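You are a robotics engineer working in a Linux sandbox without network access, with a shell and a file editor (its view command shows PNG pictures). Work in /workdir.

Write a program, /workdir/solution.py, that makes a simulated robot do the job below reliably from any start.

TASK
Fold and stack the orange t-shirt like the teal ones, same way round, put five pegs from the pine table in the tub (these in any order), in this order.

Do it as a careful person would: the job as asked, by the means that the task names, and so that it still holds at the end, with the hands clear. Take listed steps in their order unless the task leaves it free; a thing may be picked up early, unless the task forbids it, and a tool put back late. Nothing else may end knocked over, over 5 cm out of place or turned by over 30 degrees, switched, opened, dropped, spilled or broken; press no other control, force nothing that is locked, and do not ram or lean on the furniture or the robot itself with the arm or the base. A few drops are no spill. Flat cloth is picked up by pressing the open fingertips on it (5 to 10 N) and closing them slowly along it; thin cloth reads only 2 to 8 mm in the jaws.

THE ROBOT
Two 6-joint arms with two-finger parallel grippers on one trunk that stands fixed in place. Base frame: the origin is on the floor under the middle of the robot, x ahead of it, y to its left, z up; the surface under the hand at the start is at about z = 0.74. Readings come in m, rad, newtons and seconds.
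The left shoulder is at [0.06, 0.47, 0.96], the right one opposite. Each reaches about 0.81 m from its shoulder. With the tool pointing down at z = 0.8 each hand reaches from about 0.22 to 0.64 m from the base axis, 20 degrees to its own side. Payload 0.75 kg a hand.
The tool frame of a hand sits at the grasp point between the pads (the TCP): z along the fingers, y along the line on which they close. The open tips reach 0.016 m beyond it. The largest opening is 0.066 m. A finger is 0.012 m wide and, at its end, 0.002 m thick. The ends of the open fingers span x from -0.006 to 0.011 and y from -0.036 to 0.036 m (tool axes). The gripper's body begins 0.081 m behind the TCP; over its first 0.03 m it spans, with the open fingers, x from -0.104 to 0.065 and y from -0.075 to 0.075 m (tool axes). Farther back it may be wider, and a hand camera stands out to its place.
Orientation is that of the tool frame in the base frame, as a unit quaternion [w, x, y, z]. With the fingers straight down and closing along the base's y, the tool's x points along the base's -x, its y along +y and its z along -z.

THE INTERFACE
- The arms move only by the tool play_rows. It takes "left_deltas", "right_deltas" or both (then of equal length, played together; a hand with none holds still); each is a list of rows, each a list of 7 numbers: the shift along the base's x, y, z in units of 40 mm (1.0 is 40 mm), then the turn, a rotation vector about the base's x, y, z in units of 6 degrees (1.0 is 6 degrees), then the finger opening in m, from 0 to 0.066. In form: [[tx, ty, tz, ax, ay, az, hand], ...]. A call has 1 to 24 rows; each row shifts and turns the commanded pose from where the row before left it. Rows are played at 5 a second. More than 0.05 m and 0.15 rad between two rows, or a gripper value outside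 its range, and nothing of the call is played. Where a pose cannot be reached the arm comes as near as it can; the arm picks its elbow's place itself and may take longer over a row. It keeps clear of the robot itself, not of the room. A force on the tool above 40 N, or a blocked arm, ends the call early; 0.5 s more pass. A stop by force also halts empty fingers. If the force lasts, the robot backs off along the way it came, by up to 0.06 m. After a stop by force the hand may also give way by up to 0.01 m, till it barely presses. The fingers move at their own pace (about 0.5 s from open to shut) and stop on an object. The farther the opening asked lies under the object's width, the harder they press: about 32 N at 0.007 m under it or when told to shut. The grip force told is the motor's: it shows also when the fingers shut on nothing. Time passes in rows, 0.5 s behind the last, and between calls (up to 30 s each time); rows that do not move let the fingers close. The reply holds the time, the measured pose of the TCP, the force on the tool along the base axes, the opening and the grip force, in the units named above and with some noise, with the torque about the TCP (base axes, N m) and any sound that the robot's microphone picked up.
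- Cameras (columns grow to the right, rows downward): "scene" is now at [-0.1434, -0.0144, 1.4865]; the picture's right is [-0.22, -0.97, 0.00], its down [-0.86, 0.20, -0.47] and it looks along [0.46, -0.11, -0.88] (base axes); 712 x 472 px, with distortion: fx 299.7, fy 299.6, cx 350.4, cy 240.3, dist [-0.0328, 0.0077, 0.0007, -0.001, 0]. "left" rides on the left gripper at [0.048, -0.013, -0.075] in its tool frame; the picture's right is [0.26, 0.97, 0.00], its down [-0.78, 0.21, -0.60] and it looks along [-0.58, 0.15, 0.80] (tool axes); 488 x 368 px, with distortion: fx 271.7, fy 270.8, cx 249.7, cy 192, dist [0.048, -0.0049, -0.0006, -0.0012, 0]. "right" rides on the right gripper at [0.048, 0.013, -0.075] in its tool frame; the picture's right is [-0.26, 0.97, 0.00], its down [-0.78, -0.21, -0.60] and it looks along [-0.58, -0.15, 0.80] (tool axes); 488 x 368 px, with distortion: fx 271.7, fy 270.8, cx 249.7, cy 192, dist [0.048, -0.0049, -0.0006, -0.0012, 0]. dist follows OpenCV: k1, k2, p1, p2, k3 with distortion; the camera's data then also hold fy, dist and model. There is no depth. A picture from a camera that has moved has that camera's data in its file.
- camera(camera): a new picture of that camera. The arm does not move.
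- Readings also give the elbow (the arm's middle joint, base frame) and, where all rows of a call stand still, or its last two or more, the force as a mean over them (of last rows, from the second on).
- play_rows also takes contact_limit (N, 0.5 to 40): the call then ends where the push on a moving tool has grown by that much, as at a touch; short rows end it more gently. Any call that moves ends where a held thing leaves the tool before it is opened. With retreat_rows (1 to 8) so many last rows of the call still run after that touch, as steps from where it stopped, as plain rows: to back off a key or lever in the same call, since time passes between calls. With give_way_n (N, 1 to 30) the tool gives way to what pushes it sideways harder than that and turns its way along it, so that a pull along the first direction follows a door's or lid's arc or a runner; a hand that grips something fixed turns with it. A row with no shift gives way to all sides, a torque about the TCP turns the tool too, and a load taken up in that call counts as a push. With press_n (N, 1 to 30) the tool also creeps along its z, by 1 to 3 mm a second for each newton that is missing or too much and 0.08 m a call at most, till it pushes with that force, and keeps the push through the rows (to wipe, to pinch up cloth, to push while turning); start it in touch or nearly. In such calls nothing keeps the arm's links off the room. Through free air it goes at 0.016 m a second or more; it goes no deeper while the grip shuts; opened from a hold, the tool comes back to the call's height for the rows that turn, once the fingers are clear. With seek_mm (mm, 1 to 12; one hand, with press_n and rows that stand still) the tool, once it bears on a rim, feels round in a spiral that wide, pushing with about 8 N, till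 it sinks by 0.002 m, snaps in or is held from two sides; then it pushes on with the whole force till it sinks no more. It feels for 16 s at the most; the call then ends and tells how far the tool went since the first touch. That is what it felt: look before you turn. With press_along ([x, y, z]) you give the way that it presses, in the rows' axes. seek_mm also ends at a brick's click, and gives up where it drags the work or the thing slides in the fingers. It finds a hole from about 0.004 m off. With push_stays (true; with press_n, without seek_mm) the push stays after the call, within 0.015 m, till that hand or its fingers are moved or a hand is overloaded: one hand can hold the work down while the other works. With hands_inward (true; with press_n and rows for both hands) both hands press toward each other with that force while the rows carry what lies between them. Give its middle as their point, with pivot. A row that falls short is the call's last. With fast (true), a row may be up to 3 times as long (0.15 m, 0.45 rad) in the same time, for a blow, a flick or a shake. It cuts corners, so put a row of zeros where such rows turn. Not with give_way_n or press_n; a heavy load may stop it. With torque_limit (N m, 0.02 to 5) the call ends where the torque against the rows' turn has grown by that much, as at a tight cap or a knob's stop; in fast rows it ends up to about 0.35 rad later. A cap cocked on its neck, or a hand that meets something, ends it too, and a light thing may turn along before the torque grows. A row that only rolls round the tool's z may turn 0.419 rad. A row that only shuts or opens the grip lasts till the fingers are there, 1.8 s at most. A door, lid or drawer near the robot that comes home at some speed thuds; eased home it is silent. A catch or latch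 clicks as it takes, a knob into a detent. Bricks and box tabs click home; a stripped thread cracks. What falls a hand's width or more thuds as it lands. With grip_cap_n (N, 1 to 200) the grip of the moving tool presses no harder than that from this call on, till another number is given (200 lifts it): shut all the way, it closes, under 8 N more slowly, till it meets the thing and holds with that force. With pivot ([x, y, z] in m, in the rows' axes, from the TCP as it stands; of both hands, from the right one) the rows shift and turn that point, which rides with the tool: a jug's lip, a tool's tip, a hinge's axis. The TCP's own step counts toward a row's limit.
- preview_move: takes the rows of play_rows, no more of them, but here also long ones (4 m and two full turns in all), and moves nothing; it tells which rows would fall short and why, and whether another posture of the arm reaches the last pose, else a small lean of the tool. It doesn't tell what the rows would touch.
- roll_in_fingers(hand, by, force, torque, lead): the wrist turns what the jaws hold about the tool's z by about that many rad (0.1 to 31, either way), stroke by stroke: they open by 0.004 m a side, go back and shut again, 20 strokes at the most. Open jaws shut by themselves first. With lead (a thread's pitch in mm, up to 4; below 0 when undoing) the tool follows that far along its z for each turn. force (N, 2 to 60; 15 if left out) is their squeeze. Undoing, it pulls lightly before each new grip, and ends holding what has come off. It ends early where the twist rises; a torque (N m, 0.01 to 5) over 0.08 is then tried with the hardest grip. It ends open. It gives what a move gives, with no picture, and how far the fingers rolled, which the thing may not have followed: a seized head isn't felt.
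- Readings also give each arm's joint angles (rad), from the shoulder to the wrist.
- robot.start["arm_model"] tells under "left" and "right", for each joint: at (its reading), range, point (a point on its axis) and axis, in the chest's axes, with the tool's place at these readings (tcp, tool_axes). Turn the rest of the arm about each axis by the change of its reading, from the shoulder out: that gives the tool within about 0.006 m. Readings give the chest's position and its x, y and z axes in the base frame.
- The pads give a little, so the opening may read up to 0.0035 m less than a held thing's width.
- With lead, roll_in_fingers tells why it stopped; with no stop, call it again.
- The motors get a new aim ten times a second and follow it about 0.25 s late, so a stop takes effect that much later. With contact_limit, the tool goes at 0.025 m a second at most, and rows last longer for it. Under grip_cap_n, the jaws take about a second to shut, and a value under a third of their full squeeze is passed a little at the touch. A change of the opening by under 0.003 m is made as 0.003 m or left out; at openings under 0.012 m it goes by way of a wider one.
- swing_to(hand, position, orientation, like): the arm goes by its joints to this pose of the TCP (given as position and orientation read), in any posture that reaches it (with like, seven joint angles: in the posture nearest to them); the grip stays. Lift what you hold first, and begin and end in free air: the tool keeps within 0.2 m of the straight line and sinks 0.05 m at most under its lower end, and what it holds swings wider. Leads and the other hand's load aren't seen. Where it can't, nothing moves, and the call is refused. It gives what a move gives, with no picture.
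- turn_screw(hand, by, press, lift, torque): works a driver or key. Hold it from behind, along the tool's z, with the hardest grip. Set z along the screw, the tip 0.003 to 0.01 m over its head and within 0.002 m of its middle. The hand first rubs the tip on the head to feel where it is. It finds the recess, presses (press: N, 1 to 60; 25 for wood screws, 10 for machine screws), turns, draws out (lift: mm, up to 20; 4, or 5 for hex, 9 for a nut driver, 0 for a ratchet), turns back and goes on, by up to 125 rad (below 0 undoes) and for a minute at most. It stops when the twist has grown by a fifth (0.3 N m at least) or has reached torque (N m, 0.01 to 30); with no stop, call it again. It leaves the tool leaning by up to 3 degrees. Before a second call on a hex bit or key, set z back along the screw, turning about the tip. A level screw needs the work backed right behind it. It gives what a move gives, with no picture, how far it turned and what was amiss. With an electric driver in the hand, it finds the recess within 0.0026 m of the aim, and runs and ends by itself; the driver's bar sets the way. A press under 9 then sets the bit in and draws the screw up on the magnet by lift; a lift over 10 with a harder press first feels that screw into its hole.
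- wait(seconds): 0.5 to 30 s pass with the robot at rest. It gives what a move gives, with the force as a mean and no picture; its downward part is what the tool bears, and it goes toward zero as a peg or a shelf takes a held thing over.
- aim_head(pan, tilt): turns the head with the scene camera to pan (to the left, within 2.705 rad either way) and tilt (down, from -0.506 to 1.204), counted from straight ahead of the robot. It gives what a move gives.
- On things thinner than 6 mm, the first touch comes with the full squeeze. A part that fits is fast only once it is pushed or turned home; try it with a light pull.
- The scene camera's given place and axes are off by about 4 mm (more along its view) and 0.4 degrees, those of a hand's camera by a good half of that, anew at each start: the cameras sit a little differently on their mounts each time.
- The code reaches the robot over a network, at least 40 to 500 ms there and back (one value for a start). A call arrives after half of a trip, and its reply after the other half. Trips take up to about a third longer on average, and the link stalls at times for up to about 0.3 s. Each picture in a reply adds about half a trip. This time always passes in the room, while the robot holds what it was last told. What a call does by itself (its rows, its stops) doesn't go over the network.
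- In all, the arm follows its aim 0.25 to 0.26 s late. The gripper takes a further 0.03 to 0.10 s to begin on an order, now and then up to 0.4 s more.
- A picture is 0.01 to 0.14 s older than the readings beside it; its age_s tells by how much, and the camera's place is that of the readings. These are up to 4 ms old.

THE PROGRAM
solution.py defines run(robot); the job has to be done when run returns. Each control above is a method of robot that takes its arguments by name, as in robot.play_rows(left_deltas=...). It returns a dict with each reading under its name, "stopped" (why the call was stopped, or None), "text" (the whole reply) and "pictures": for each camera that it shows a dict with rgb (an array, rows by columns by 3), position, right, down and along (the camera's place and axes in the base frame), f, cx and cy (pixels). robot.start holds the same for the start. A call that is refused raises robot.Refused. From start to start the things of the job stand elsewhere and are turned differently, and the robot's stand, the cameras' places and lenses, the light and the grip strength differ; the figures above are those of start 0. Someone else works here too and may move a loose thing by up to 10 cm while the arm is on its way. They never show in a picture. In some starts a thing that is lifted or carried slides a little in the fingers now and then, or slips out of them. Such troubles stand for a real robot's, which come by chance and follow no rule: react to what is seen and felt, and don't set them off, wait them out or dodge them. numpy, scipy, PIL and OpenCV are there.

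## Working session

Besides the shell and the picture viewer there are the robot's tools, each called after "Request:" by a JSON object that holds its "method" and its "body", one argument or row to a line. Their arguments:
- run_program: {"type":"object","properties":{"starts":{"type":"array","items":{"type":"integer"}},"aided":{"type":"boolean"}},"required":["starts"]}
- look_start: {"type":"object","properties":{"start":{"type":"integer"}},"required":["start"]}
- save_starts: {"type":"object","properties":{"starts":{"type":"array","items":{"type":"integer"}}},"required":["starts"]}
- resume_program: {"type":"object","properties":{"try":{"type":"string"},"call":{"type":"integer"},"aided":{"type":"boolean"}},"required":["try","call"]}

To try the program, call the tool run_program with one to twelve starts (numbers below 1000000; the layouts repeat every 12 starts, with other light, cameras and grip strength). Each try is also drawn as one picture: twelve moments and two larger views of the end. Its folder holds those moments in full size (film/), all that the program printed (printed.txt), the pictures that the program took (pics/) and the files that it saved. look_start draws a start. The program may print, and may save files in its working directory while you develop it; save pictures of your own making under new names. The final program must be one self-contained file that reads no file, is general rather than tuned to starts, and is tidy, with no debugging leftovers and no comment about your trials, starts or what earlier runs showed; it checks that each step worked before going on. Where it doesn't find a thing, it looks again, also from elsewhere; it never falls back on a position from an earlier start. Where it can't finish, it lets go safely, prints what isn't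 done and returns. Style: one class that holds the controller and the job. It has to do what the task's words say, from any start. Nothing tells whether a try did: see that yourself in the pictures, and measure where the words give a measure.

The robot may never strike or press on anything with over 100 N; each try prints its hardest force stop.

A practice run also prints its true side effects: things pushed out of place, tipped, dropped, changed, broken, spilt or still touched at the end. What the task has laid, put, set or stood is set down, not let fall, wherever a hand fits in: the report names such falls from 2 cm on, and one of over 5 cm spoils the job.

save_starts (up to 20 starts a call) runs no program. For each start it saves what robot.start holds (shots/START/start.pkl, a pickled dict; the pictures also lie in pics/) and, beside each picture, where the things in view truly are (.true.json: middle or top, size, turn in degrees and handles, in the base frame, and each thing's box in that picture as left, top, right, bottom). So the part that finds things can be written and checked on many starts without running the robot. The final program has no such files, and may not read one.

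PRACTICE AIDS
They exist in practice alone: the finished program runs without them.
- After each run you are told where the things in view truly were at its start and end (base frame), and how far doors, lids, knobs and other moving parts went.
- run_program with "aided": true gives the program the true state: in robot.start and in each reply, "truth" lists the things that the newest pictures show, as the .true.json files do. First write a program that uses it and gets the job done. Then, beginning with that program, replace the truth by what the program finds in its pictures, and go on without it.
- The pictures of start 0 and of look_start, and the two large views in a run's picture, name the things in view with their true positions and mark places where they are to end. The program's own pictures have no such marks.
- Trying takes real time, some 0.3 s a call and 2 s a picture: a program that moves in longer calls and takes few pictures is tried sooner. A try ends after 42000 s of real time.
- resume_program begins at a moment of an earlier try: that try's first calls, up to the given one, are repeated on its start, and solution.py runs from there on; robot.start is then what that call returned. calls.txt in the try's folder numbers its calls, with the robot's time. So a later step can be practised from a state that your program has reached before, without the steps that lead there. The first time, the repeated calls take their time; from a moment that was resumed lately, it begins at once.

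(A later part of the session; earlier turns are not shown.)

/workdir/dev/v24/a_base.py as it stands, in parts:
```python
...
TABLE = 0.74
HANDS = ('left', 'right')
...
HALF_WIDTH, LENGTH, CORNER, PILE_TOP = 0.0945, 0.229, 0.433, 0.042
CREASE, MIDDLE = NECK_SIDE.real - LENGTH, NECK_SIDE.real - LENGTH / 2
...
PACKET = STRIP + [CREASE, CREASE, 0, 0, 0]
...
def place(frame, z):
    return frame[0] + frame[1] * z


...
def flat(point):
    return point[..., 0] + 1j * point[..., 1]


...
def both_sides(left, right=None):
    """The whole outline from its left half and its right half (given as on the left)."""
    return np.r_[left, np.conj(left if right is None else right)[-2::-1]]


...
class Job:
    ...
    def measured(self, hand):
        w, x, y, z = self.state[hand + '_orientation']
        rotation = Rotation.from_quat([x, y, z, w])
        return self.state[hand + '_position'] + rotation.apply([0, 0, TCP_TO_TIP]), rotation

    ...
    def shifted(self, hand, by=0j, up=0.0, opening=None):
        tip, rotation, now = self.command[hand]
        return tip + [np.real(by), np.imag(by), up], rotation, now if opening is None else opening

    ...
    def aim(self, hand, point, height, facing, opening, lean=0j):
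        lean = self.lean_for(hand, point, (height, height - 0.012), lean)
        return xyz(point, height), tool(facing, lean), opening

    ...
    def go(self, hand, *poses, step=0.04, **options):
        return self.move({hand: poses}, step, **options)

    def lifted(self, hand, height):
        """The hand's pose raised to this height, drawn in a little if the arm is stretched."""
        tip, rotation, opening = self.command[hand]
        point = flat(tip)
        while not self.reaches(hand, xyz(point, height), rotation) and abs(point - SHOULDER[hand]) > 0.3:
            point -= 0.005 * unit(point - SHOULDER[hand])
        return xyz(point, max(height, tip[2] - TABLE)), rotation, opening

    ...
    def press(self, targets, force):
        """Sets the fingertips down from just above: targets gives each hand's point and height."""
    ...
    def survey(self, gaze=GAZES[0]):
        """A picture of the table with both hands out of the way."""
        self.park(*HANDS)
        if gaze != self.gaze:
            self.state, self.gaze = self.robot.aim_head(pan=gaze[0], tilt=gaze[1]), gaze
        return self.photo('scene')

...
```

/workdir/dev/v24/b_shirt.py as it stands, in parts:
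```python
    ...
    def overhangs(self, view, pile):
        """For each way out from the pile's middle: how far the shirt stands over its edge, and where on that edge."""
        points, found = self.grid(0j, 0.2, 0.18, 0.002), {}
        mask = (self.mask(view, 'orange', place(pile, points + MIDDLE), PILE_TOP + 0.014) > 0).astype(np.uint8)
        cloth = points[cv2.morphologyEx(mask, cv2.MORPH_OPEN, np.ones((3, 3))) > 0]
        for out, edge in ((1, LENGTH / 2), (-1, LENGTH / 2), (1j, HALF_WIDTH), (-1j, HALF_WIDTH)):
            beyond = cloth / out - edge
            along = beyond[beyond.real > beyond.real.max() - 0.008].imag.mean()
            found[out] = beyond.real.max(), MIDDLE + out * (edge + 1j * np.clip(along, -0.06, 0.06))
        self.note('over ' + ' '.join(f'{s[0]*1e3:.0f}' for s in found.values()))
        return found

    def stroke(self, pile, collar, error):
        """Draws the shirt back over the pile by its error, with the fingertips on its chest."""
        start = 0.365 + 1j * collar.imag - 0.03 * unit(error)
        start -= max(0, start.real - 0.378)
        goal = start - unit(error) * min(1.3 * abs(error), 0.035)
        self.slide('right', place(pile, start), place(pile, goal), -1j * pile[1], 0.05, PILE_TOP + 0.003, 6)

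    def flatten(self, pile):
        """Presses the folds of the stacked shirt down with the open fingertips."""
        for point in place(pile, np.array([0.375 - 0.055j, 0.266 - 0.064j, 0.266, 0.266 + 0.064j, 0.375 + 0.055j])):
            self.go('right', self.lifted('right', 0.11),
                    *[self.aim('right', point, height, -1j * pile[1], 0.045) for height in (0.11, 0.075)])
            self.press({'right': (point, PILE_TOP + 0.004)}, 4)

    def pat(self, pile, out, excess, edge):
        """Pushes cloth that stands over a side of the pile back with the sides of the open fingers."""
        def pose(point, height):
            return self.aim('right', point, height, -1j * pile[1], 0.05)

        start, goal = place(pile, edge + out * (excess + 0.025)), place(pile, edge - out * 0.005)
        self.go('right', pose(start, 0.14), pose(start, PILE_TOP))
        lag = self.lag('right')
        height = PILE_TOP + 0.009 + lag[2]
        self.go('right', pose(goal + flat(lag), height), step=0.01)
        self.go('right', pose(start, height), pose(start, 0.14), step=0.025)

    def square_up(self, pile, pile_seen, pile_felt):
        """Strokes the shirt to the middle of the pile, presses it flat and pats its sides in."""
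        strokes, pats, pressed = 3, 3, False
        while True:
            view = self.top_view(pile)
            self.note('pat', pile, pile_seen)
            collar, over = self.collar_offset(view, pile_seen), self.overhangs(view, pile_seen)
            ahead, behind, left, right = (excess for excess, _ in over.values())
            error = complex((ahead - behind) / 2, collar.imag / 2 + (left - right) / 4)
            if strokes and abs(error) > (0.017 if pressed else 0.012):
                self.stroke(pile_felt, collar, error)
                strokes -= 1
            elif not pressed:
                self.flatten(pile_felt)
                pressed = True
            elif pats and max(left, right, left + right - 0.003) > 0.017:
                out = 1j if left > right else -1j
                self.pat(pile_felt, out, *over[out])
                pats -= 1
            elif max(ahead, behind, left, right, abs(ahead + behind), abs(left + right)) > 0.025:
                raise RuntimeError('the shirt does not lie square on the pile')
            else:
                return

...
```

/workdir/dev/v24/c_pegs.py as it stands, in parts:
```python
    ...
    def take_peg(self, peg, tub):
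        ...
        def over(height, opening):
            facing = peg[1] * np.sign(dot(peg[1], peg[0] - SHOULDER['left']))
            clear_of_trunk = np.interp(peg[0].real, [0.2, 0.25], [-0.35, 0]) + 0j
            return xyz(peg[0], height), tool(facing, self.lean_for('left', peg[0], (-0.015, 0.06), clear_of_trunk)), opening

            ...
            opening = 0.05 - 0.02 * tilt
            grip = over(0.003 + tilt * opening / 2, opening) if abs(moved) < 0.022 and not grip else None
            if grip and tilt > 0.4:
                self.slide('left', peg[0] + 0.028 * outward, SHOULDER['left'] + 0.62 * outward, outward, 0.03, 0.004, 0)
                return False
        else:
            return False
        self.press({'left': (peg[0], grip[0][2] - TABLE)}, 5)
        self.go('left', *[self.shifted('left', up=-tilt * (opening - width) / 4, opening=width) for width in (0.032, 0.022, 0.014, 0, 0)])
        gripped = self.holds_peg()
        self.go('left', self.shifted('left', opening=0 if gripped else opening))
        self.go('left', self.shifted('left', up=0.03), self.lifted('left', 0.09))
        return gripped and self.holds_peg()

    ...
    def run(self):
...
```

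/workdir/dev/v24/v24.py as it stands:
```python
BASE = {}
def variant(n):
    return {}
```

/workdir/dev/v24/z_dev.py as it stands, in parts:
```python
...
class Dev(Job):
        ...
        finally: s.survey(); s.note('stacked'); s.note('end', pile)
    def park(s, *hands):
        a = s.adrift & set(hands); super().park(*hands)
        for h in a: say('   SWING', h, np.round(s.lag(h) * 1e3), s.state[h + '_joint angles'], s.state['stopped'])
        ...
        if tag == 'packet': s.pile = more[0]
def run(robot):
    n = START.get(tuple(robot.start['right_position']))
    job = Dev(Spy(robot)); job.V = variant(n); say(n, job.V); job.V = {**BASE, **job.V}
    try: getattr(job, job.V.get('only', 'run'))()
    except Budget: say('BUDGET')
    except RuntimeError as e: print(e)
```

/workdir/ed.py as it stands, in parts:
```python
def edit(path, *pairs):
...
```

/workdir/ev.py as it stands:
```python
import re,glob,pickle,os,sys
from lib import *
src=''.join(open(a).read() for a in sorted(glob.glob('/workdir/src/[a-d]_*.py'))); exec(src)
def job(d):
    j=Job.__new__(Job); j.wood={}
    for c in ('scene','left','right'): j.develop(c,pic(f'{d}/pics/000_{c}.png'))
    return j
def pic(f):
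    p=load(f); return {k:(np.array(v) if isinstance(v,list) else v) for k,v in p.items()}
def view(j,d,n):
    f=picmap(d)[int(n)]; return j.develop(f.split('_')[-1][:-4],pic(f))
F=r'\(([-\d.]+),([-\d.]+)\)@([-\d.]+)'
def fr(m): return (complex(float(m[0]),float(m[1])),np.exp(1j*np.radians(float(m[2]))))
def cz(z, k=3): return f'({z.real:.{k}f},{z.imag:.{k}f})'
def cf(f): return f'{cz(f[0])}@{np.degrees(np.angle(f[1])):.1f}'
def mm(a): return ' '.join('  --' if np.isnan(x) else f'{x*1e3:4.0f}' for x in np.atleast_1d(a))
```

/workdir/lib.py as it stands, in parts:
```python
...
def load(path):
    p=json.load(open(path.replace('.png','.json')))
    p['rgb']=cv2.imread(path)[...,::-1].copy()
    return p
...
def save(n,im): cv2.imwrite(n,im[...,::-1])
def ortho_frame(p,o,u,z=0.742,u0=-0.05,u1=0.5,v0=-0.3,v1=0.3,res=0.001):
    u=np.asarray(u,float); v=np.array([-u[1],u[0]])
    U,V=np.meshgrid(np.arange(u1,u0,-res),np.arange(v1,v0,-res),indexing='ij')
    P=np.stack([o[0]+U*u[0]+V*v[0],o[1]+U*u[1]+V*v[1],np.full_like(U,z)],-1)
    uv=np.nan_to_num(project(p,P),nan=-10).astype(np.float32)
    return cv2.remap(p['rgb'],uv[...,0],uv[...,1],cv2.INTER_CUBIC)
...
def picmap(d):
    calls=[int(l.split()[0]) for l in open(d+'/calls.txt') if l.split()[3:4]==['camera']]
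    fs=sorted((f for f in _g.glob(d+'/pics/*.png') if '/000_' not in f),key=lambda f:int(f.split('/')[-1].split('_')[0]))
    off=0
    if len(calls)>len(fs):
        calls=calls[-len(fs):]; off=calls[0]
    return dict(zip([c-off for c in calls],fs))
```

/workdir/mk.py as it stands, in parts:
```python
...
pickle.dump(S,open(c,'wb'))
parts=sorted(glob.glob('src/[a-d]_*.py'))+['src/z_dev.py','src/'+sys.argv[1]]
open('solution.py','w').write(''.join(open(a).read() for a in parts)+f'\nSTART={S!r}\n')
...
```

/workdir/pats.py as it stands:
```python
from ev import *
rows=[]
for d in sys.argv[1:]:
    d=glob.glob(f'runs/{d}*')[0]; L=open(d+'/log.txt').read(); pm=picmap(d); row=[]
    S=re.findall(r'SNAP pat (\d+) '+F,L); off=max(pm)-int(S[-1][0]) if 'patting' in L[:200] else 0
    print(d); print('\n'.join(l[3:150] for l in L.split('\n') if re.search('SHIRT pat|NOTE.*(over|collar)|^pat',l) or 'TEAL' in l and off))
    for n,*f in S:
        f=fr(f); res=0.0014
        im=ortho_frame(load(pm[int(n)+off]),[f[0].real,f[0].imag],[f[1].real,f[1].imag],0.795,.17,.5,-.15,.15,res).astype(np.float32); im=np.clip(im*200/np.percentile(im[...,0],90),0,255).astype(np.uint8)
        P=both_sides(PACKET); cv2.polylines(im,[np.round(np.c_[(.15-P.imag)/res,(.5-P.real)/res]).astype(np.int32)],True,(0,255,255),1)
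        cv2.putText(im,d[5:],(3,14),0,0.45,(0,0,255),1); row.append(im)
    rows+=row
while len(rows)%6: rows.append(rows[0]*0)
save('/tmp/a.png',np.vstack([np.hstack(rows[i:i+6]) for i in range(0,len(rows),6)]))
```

```bash
cd /workdir && grep -E "^(press|flatten)" runs/042_start103/log.txt | awk '$2>="#106" && $2<="#117" && length($2)==4' | cut -c1-100; python3 - <<'E'
from ed import edit
edit('src/b_shirt.py',("    def flatten(self, pile):","    def square_up"),'''    def flatten(self, pile):
        """Presses the folds of the stacked shirt down with the open fingertips. Gives the height that they felt."""
        felt = []
        for point in place(pile, np.array([0.375 - 0.055j, 0.266 - 0.064j, 0.266, 0.266 + 0.064j, 0.375 + 0.055j])):
            self.go('right', self.lifted('right', 0.11),
                    *[self.aim('right', point, height, -1j * pile[1], 0.045) for height in (0.11, 0.075)])
            self.press({'right': (point, PILE_TOP + 0.004)}, 4)
            felt.append(self.measured('right')[0][2] - TABLE)
        return np.median(felt)

    def pat(self, pile, out, excess, edge, height):
        """Pushes cloth that stands over a side of the pile back with the sides of the open fingers."""
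        def pose(point, level):
            return self.aim('right', place(pile, point - 0.003j), level, -1j * pile[1], 0.04)

        start = edge + out * (excess + 0.025)
        self.go('right', pose(start, 0.14), pose(start, height - 0.008))
        lag = self.lag('right')
        self.go('right', pose(edge - 0.002 * out + flat(lag) / pile[1], height + lag[2]), step=0.01)
        self.go('right', pose(start, height + lag[2]), pose(start, 0.14), step=0.025)

''',"strokes, pats, pressed = 3, 3, False","strokes, pats, top = 0, 0, None",
("            if strokes and abs(error)","            elif max(ahead, behind, left, right, abs"),'''            if strokes < 3 and abs(error) > (0.012 if top is None else 0.017):
                self.stroke(pile_felt, collar, error)
                strokes += 1
            elif top is None:
                top = self.flatten(pile_felt)
            elif pats < 3 and max(left, right, left + right) > 0.0165:
                out, pats = 1j if left > right else -1j, pats + 1
                self.pat(pile_felt, out, *over[out], top - 0.004 * pats)
''',"""            along = beyond[beyond.real > beyond.real.max() - 0.008].imag.mean()
            found[out] = beyond.real.max(), MIDDLE + out * (edge + 1j * np.clip(along, -0.06, 0.06))""",
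"""            along = np.median(beyond[beyond.real > beyond.real.max() - 0.005].imag)
            found[out] = beyond.real.max(), MIDDLE + out * (edge + 1j * np.clip(along, -0.08, 0.08))""")
edit('src/c_pegs.py',"        self.go('left', *[self.shifted('left', up=-tilt * (opening - width) / 4, opening=width) for width in (0.032, 0.022, 0.014, 0, 0)])",
"""        self.go('left', *[self.shifted('left', up=0.003 - tilt * (opening - width) / 4, opening=width)
                          for width in (opening, 0.032, 0.022, 0.014, 0, 0)])""")
edit('src/z_dev.py',"    def park(s, *hands):","""    def patting(s):
        pile, seen, offset, top = s.V['pats']
        pile, seen = [(f[0], np.exp(1j * np.radians(f[1]))) for f in (pile, seen)]
        s.adrift = set(HANDS); s.survey(); s.flatten = lambda p: top
        Job.square_up(s, pile, seen, (pile[0] + offset, pile[1]))
    def park(s, *hands):""","def run(robot):","def run(robot):")
E
./rs.sh v24.py "only='patting', pats=((0.033-0.611j, -7.8), (0.037-0.602j, -4.3), -0.001+0.016j, 0.048)"; tail -8 src/z_dev.py
```

```text
flatten   #106 t=204/1961 r tip=[0.391,-0.695,0.073] lag=[6,-5,2] L=1 F=[2,-2,6] o=45.1 g=0 
press     #107 t=205/1982 r tip=[0.392,-0.697,0.049] lag=[6,-5,-1] L=1 F=[2,0,11] o=45.1 g=0 
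flatten   #108 t=208/2013 r tip=[0.28,-0.692,0.077] lag=[8,-2,-2] L=0 F=[3,-1,5] o=45.1 g=0 
press     #109 t=210/2025 r tip=[0.283,-0.691,0.048] lag=[7,-4,-4] L=0 F=[-2,-1,16] o=44.8 g=0 
flatten   #110 t=212/2047 r tip=[0.293,-0.626,0.075] lag=[3,-5,0] L=0 F=[2,-2,7] o=45.1 g=0 
press     #111 t=213/2056 r tip=[0.294,-0.627,0.047] lag=[3,-5,-1] L=0 F=[3,1,12] o=44.8 g=0 
flatten   #112 t=215/2083 r tip=[0.3,-0.561,0.078] lag=[5,-6,-3] L=1 F=[2,-2,7] o=45.1 g=0 
press     #113 t=217/2096 r tip=[0.301,-0.566,0.048] lag=[5,-3,-4] L=1 F=[2,0,14] o=44.8 g=0 
flatten   #114 t=219/2120 r tip=[0.405,-0.587,0.074] lag=[6,-4,1] L=1 F=[3,-1,6] o=45.1 g=0 
press     #115 t=221/2142 r tip=[0.409,-0.588,0.05] lag=[5,-4,-3] L=1 F=[3,1,14] o=44.8 g=0 
        if tag == 'strip': s.park('right')
        if tag == 'packet': s.pile = more[0]
def run(robot):
    n = START.get(tuple(robot.start['right_position']))
    job = Dev(Spy(robot)); job.V = variant(n); say(n, job.V); job.V = {**BASE, **job.V}
    try: getattr(job, job.V.get('only', 'run'))()
    except Budget: say('BUDGET')
    except RuntimeError as e: print(e)
```

Request:
{"method": "resume_program", "body": {
  "try": "042_start103",
  "call": 116,
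  "aided": true
}}

```text
start 103: the program ran to its end; ended at 269 s after 22 calls; force stops 0; side effects: none; picture: runs/043_start103/film.png
truly, at the start (base frame, m): orange t-shirt middle [0.456, -0.265, 0.742], its own corners (two of the hem, then the upper outer ends) [[0.253, -0.466, 0.742], [0.201, -0.137, 0.742], [0.53, 0.002, 0.743], [0.609, -0.497, 0.743]], the middle of its top edge [0.656, -0.234, 0.742], 100% lying open; peg middle [0.279, -0.047, 0.748], turned 59.0 degrees; peg tub top [0.727, 0.302, 0.744], turned -100.0 degrees; peg middle [0.403, 0.048, 0.748], turned -93.0 degrees; peg middle [0.268, 0.188, 0.748], turned -10.0 degrees; peg middle [0.536, 0.031, 0.748], turned -4.0 degrees; peg middle [0.574, 0.121, 0.748], turned 94.0 degrees
truly, at the end (base frame, m): orange t-shirt middle [0.361, -0.633, 0.793], its own corners (two of the hem, then the upper outer ends) [[0.46, -0.572, 0.792], [0.429, -0.71, 0.788], [0.423, -0.605, 0.787], [0.411, -0.671, 0.792]], the middle of its top edge [0.475, -0.637, 0.783], 30% lying open; peg middle [0.279, -0.047, 0.748], turned 59.0 degrees; peg tub top [0.727, 0.302, 0.744], turned -100.0 degrees; peg middle [0.403, 0.048, 0.748], turned -93.0 degrees; peg middle [0.268, 0.188, 0.748], turned -10.0 degrees; peg middle [0.536, 0.031, 0.748], turned -4.0 degrees; peg middle [0.574, 0.121, 0.748], turned 94.0 degrees; folded teal t-shirt middle [0.367, -0.638, 0.771], turned -92.0 degrees; folded teal t-shirt middle [0.365, -0.648, 0.75], turned -99.0 degrees
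truly, parts that move: top dark chest of drawers dark drawer slides from 0 (shut) to 313 (open) mm: 0 at the start, 0 to 0 on the way, 0 at the end
```

```bash
cd /workdir; python3 pats.py 043
```

```text
runs/043_start103
SHIRT pat own (0.426,0.085,0.052) (0.402,-0.060,0.048) (0.391,0.044,0.047) (0.383,-0.022,0.052) neck (0.445,0.015,0.043) top 0.070 mid (0.330,0.013
TEAL (0.336,0.008,0.031) hand (0.331,0.004,0.308)
NOTE #7 collar 0.009+0.000j 0.0198
NOTE #7 over 6 3 12 11
SHIRT pat own (0.426,0.085,0.052) (0.402,-0.060,0.048) (0.391,0.044,0.047) (0.383,-0.022,0.052) neck (0.445,0.015,0.043) top 0.070 mid (0.330,0.013
TEAL (0.336,0.008,0.031) hand (0.331,0.003,0.315)
NOTE #10 collar 0.009+0.000j 0.0200
NOTE #10 over 6 3 12 11
       #11 t=244/12 r tip=[0.455,-0.522,0.028] lag=[8,-3,8] L=2 F=[4,-1,4] o=40.0 g=0 
       #12 t=245/21 r tip=[0.463,-0.566,0.042] lag=[3,0,10] L=1 F=[-4,3,-7] o=40.0 g=0 
       #13 t=248/32 r tip=[0.462,-0.523,0.131] lag=[1,-2,9] L=1 F=[0,0,-8] o=40.0 g=0 
SHIRT pat own (0.427,0.077,0.052) (0.402,-0.061,0.048) (0.391,0.043,0.047) (0.383,-0.023,0.052) neck (0.445,0.014,0.043) top 0.073 mid (0.330,0.012
TEAL (0.336,0.008,0.031) hand (0.328,0.001,0.310)
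NOTE #16 collar 0.011-0.002j 0.0193
NOTE #16 over 6 3 8 13
       #17 t=258/40 r tip=[0.412,-0.781,0.022] lag=[8,-5,10] L=2 F=[3,-2,4] o=40.0 g=0 
       #18 t=260/52 r tip=[0.425,-0.743,0.036] lag=[9,-7,14] L=2 F=[13,-12,-8] o=40.0 g=0 
       #19 t=262/65 r tip=[0.416,-0.786,0.13] lag=[4,0,10] L=2 F=[0,1,-9] o=40.0 g=0 
SHIRT pat own (0.418,0.097,0.052) (0.406,-0.044,0.048) (0.386,0.059,0.047) (0.383,-0.008,0.052) neck (0.441,0.034,0.043) top 0.075 mid (0.328,0.023
TEAL (0.335,0.019,0.031) hand (0.328,0.004,0.311)
NOTE #22 collar 0.007+0.018j 0.0204
NOTE #22 over 2 7 14 -7
```

View /tmp/a.png

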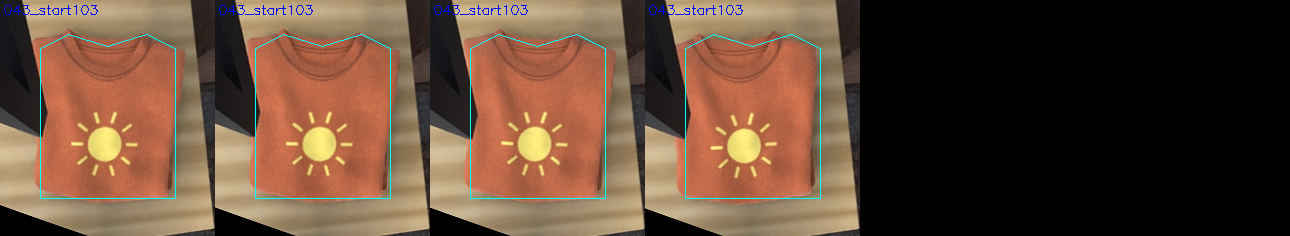

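```bash
cd /workdir && python3 - <<'E'
from ev import *
import json
t=json.load(open(glob.glob('shots/2/pics/*scene.true.json')[0]))
for x in (t if isinstance(t,list) else t.get('things',t)):
    if 'shirt' in x['name']: print(x)
ims=[]
for n in (96,100,103):
    d=f'runs/042_start{n}'; T=open(d+'/log.txt').read(); m=re.findall(r'FIND #(\d+) right teal '+F,T)[0]; f=fr(m[1:]); res=0.0007
    im=ortho_frame(load(picmap(d)[int(m[0])]),[f[0].real,f[0].imag],[f[1].real,f[1].imag],0.772,.19,.49,-.14,.14,res).copy()
    P=both_sides(PACKET); cv2.polylines(im,[np.round(np.c_[(.14-P.imag)/res,(.49-P.real)/res]).astype(np.int32)],True,(255,0,0),1); ims.append(im)
save('/tmp/a.png',np.hstack(ims))
E
```

```text
{'name': 'orange t-shirt', 'centre': [0.473, -0.121, 0.742], 'corners': [[0.259, -0.31, 0.742], [0.612, -0.361, 0.743], [0.562, 0.141, 0.743], [0.226, 0.021, 0.742]], 'top_z': 0.748, 'own_corners': [[0.259, -0.31, 0.742], [0.226, 0.021, 0.742], [0.562, 0.141, 0.743], [0.612, -0.361, 0.743]], 'lies_open': 1.0, 'neck': [0.675, -0.101, 0.742], 'box': [242, 165, 433, 308]}
```

View /tmp/a.png

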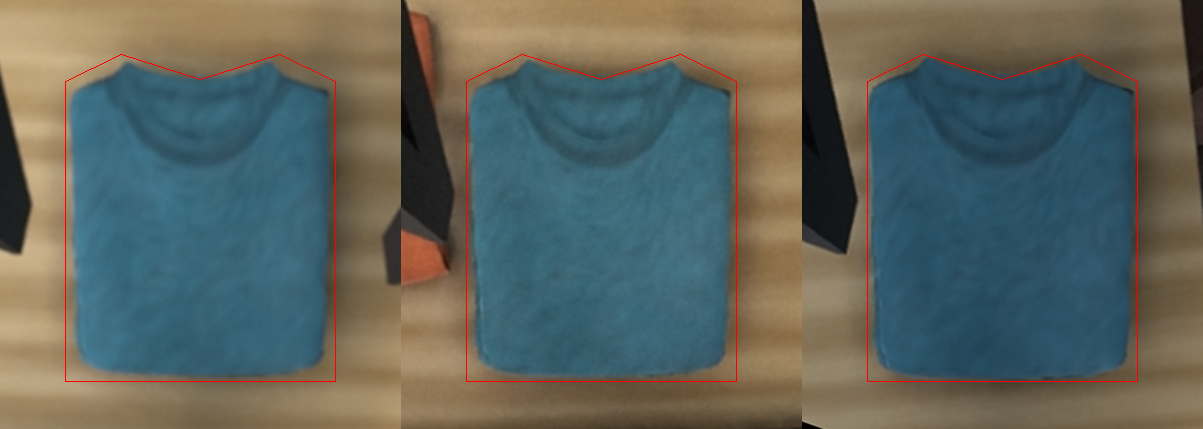

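```bash
cd /workdir && python3 lay.py 025 027 028 030 031 042 2>/dev/null | grep -E "^ ?(2|7) " ; python3 hem.py 042 | head -15; RES=0.0016 python3 sn.py /tmp/a.png 042 all strip,packet 8
```

```text
 2 025_38 pk  7 pl  3 dy0.35 None crease  -1| shear  -10   -0   -6  -27  -26 | u  -79  -54  -58  -43  -41 | rot   6 neck  49 stick   5    2 W 197
 2 027_50 pk -2 pl  2 dy0.32 (0.18 0.68 1.12) crease  -9| shear    6   17  -11  -13   -5 | u  -89  -15  -87  -86   -8 | rot   4 neck   4 stick   6    3 W 198
 2 028_62 pk  6 pl  2 dy0.33 (0.19 0.71 1.19) crease  -5| shear  -10  -11  -23  -23  -19 | u -103  -30  -63  -67  -13 | rot   8 neck  28 stick  15    3 W 224
 2 030_74 pk  4 pl  2 dy0.33 (0.19 0.69 1.18) crease  17| shear   -4  -15  -27  -26  -42 | u  -88  -12  -68  -79  -64 | rot   7 neck  37 stick  19    3 W 192
 2 031_86 pk  6 pl  2 dy0.35 (0.19 0.72 1.20) crease -17| shear  -18  -23  -28  -29  -31 | u  -81  -66  -83  -23  -43 | rot   6 neck  28 stick  13    3 W 233
 2 042_98 pk  5 pl  2 dy0.35 (0.19 0.71 1.19) crease -14| shear  -13  -21  -26  -26   -8 | u  -73  -50  -79  -81  -32 | rot   6 neck  -3 stick  13    7 W 212
 7 025_43 pk 11 pl -8 dy0.46 None crease -12| shear    7    7    7    9    9 | u  -84  -21  -58  -11  -11 | rot  -2 neck   9 stick   1    6 W 200
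 7 027_55 pk 11 pl -8 dy0.48 (0.17 0.95 1.40) crease  -7| shear    3    5  -20   -9    1 | u  -98   16  -80  -68  -14 | rot  -2 neck  11 stick   1    6 W 198
 7 028_67 pk 12 pl -8 dy0.47 (0.17 0.94 1.39) crease -17| shear    0    3    0   -3   12 | u  -91  -10  -33  -40  -32 | rot  -2 neck  12 stick   3    3 W 202
 7 030_79 pk 12 pl -8 dy0.48 (0.16 0.96 1.39) crease  -5| shear   22   -8   13   13   14 | u  -79   13  -49  -50  -34 | rot  -0 neck  14 stick   4    7 W 189
 7 031_91 pk 12 pl -8 dy0.46 (0.17 0.95 1.40) crease -13| shear   15   -8   11    2    2 | u  -85   15  -85  -23  -23 | rot  -1 neck  13 stick   1    7 W 190
 7 042_103 pk 13 pl -8 dy0.49 (0.17 0.96 1.41) crease  -5| shear    5    3    3    6   -3 | u  -78  -17  -48  -48  -31 | rot  -4 neck   5 stick   8    6 W 213
042 96   48  -53 |   66  -46    1  -75  -92 |   15   13   13 |   81  -53    5    5    5 
042 97   61  -25 |   45  -30   -3  -73  -10 |   12    8    9 |   59  -33    1   14    8 
042 98   50  -52 |   36  -66    1  -97  -50 |  -21  -26  -26 |   79  -91    1   12    8 
042 99   66  -49 |   61  -54   -4  -84  -40 |   20   19   15 |   33  -58    1   14    4 
042 100   57  -57 |   66  -59   -5  -92  -92 |   17    3   -0 |   76  -72  -14    6    6 
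042 101   63  -51 |   65  -55   -1  -80  -94 |    3    1   -3 |   49  -51   -0    5    5 
042 102   65  -45 |   60  -53  -10  -91  -79 |    8   -6   -6 |   53  -66   -6    6    5 
042 103   65  -61 |   68  -53    4  -91  -66 |    3    3    6 |   75  -69    7   10    6 
042 104   70  -44 |   52  -48   -9  -79  -90 |   -8   -5   -5 |   61  -54   -7    5    5 
042 105   49  -51 |   60  -41   -5 -104  -72 |   -1    8    8 |   56  -52   -4    6    7 
042 106   61  -66 |   58  -70   -3 -107  -83 |  -13  -19  -18 |   58  -85   -0   11   10 
042 107   61  -49 |   64  -49   -4  -98  -94 |   -1  -10  -14 |   43  -60   -4    6    5 
       strip A,B | packet A,B,neck, uA,uB | mid flip,across,late | end A,B,neck,zA,zB
  61  -51   61  -53   -3  -91  -81    3    2   -2   59  -59   -0    6    5
   7   10    9   10    4   11   25   12   12   12   14   15    6    3    2
```

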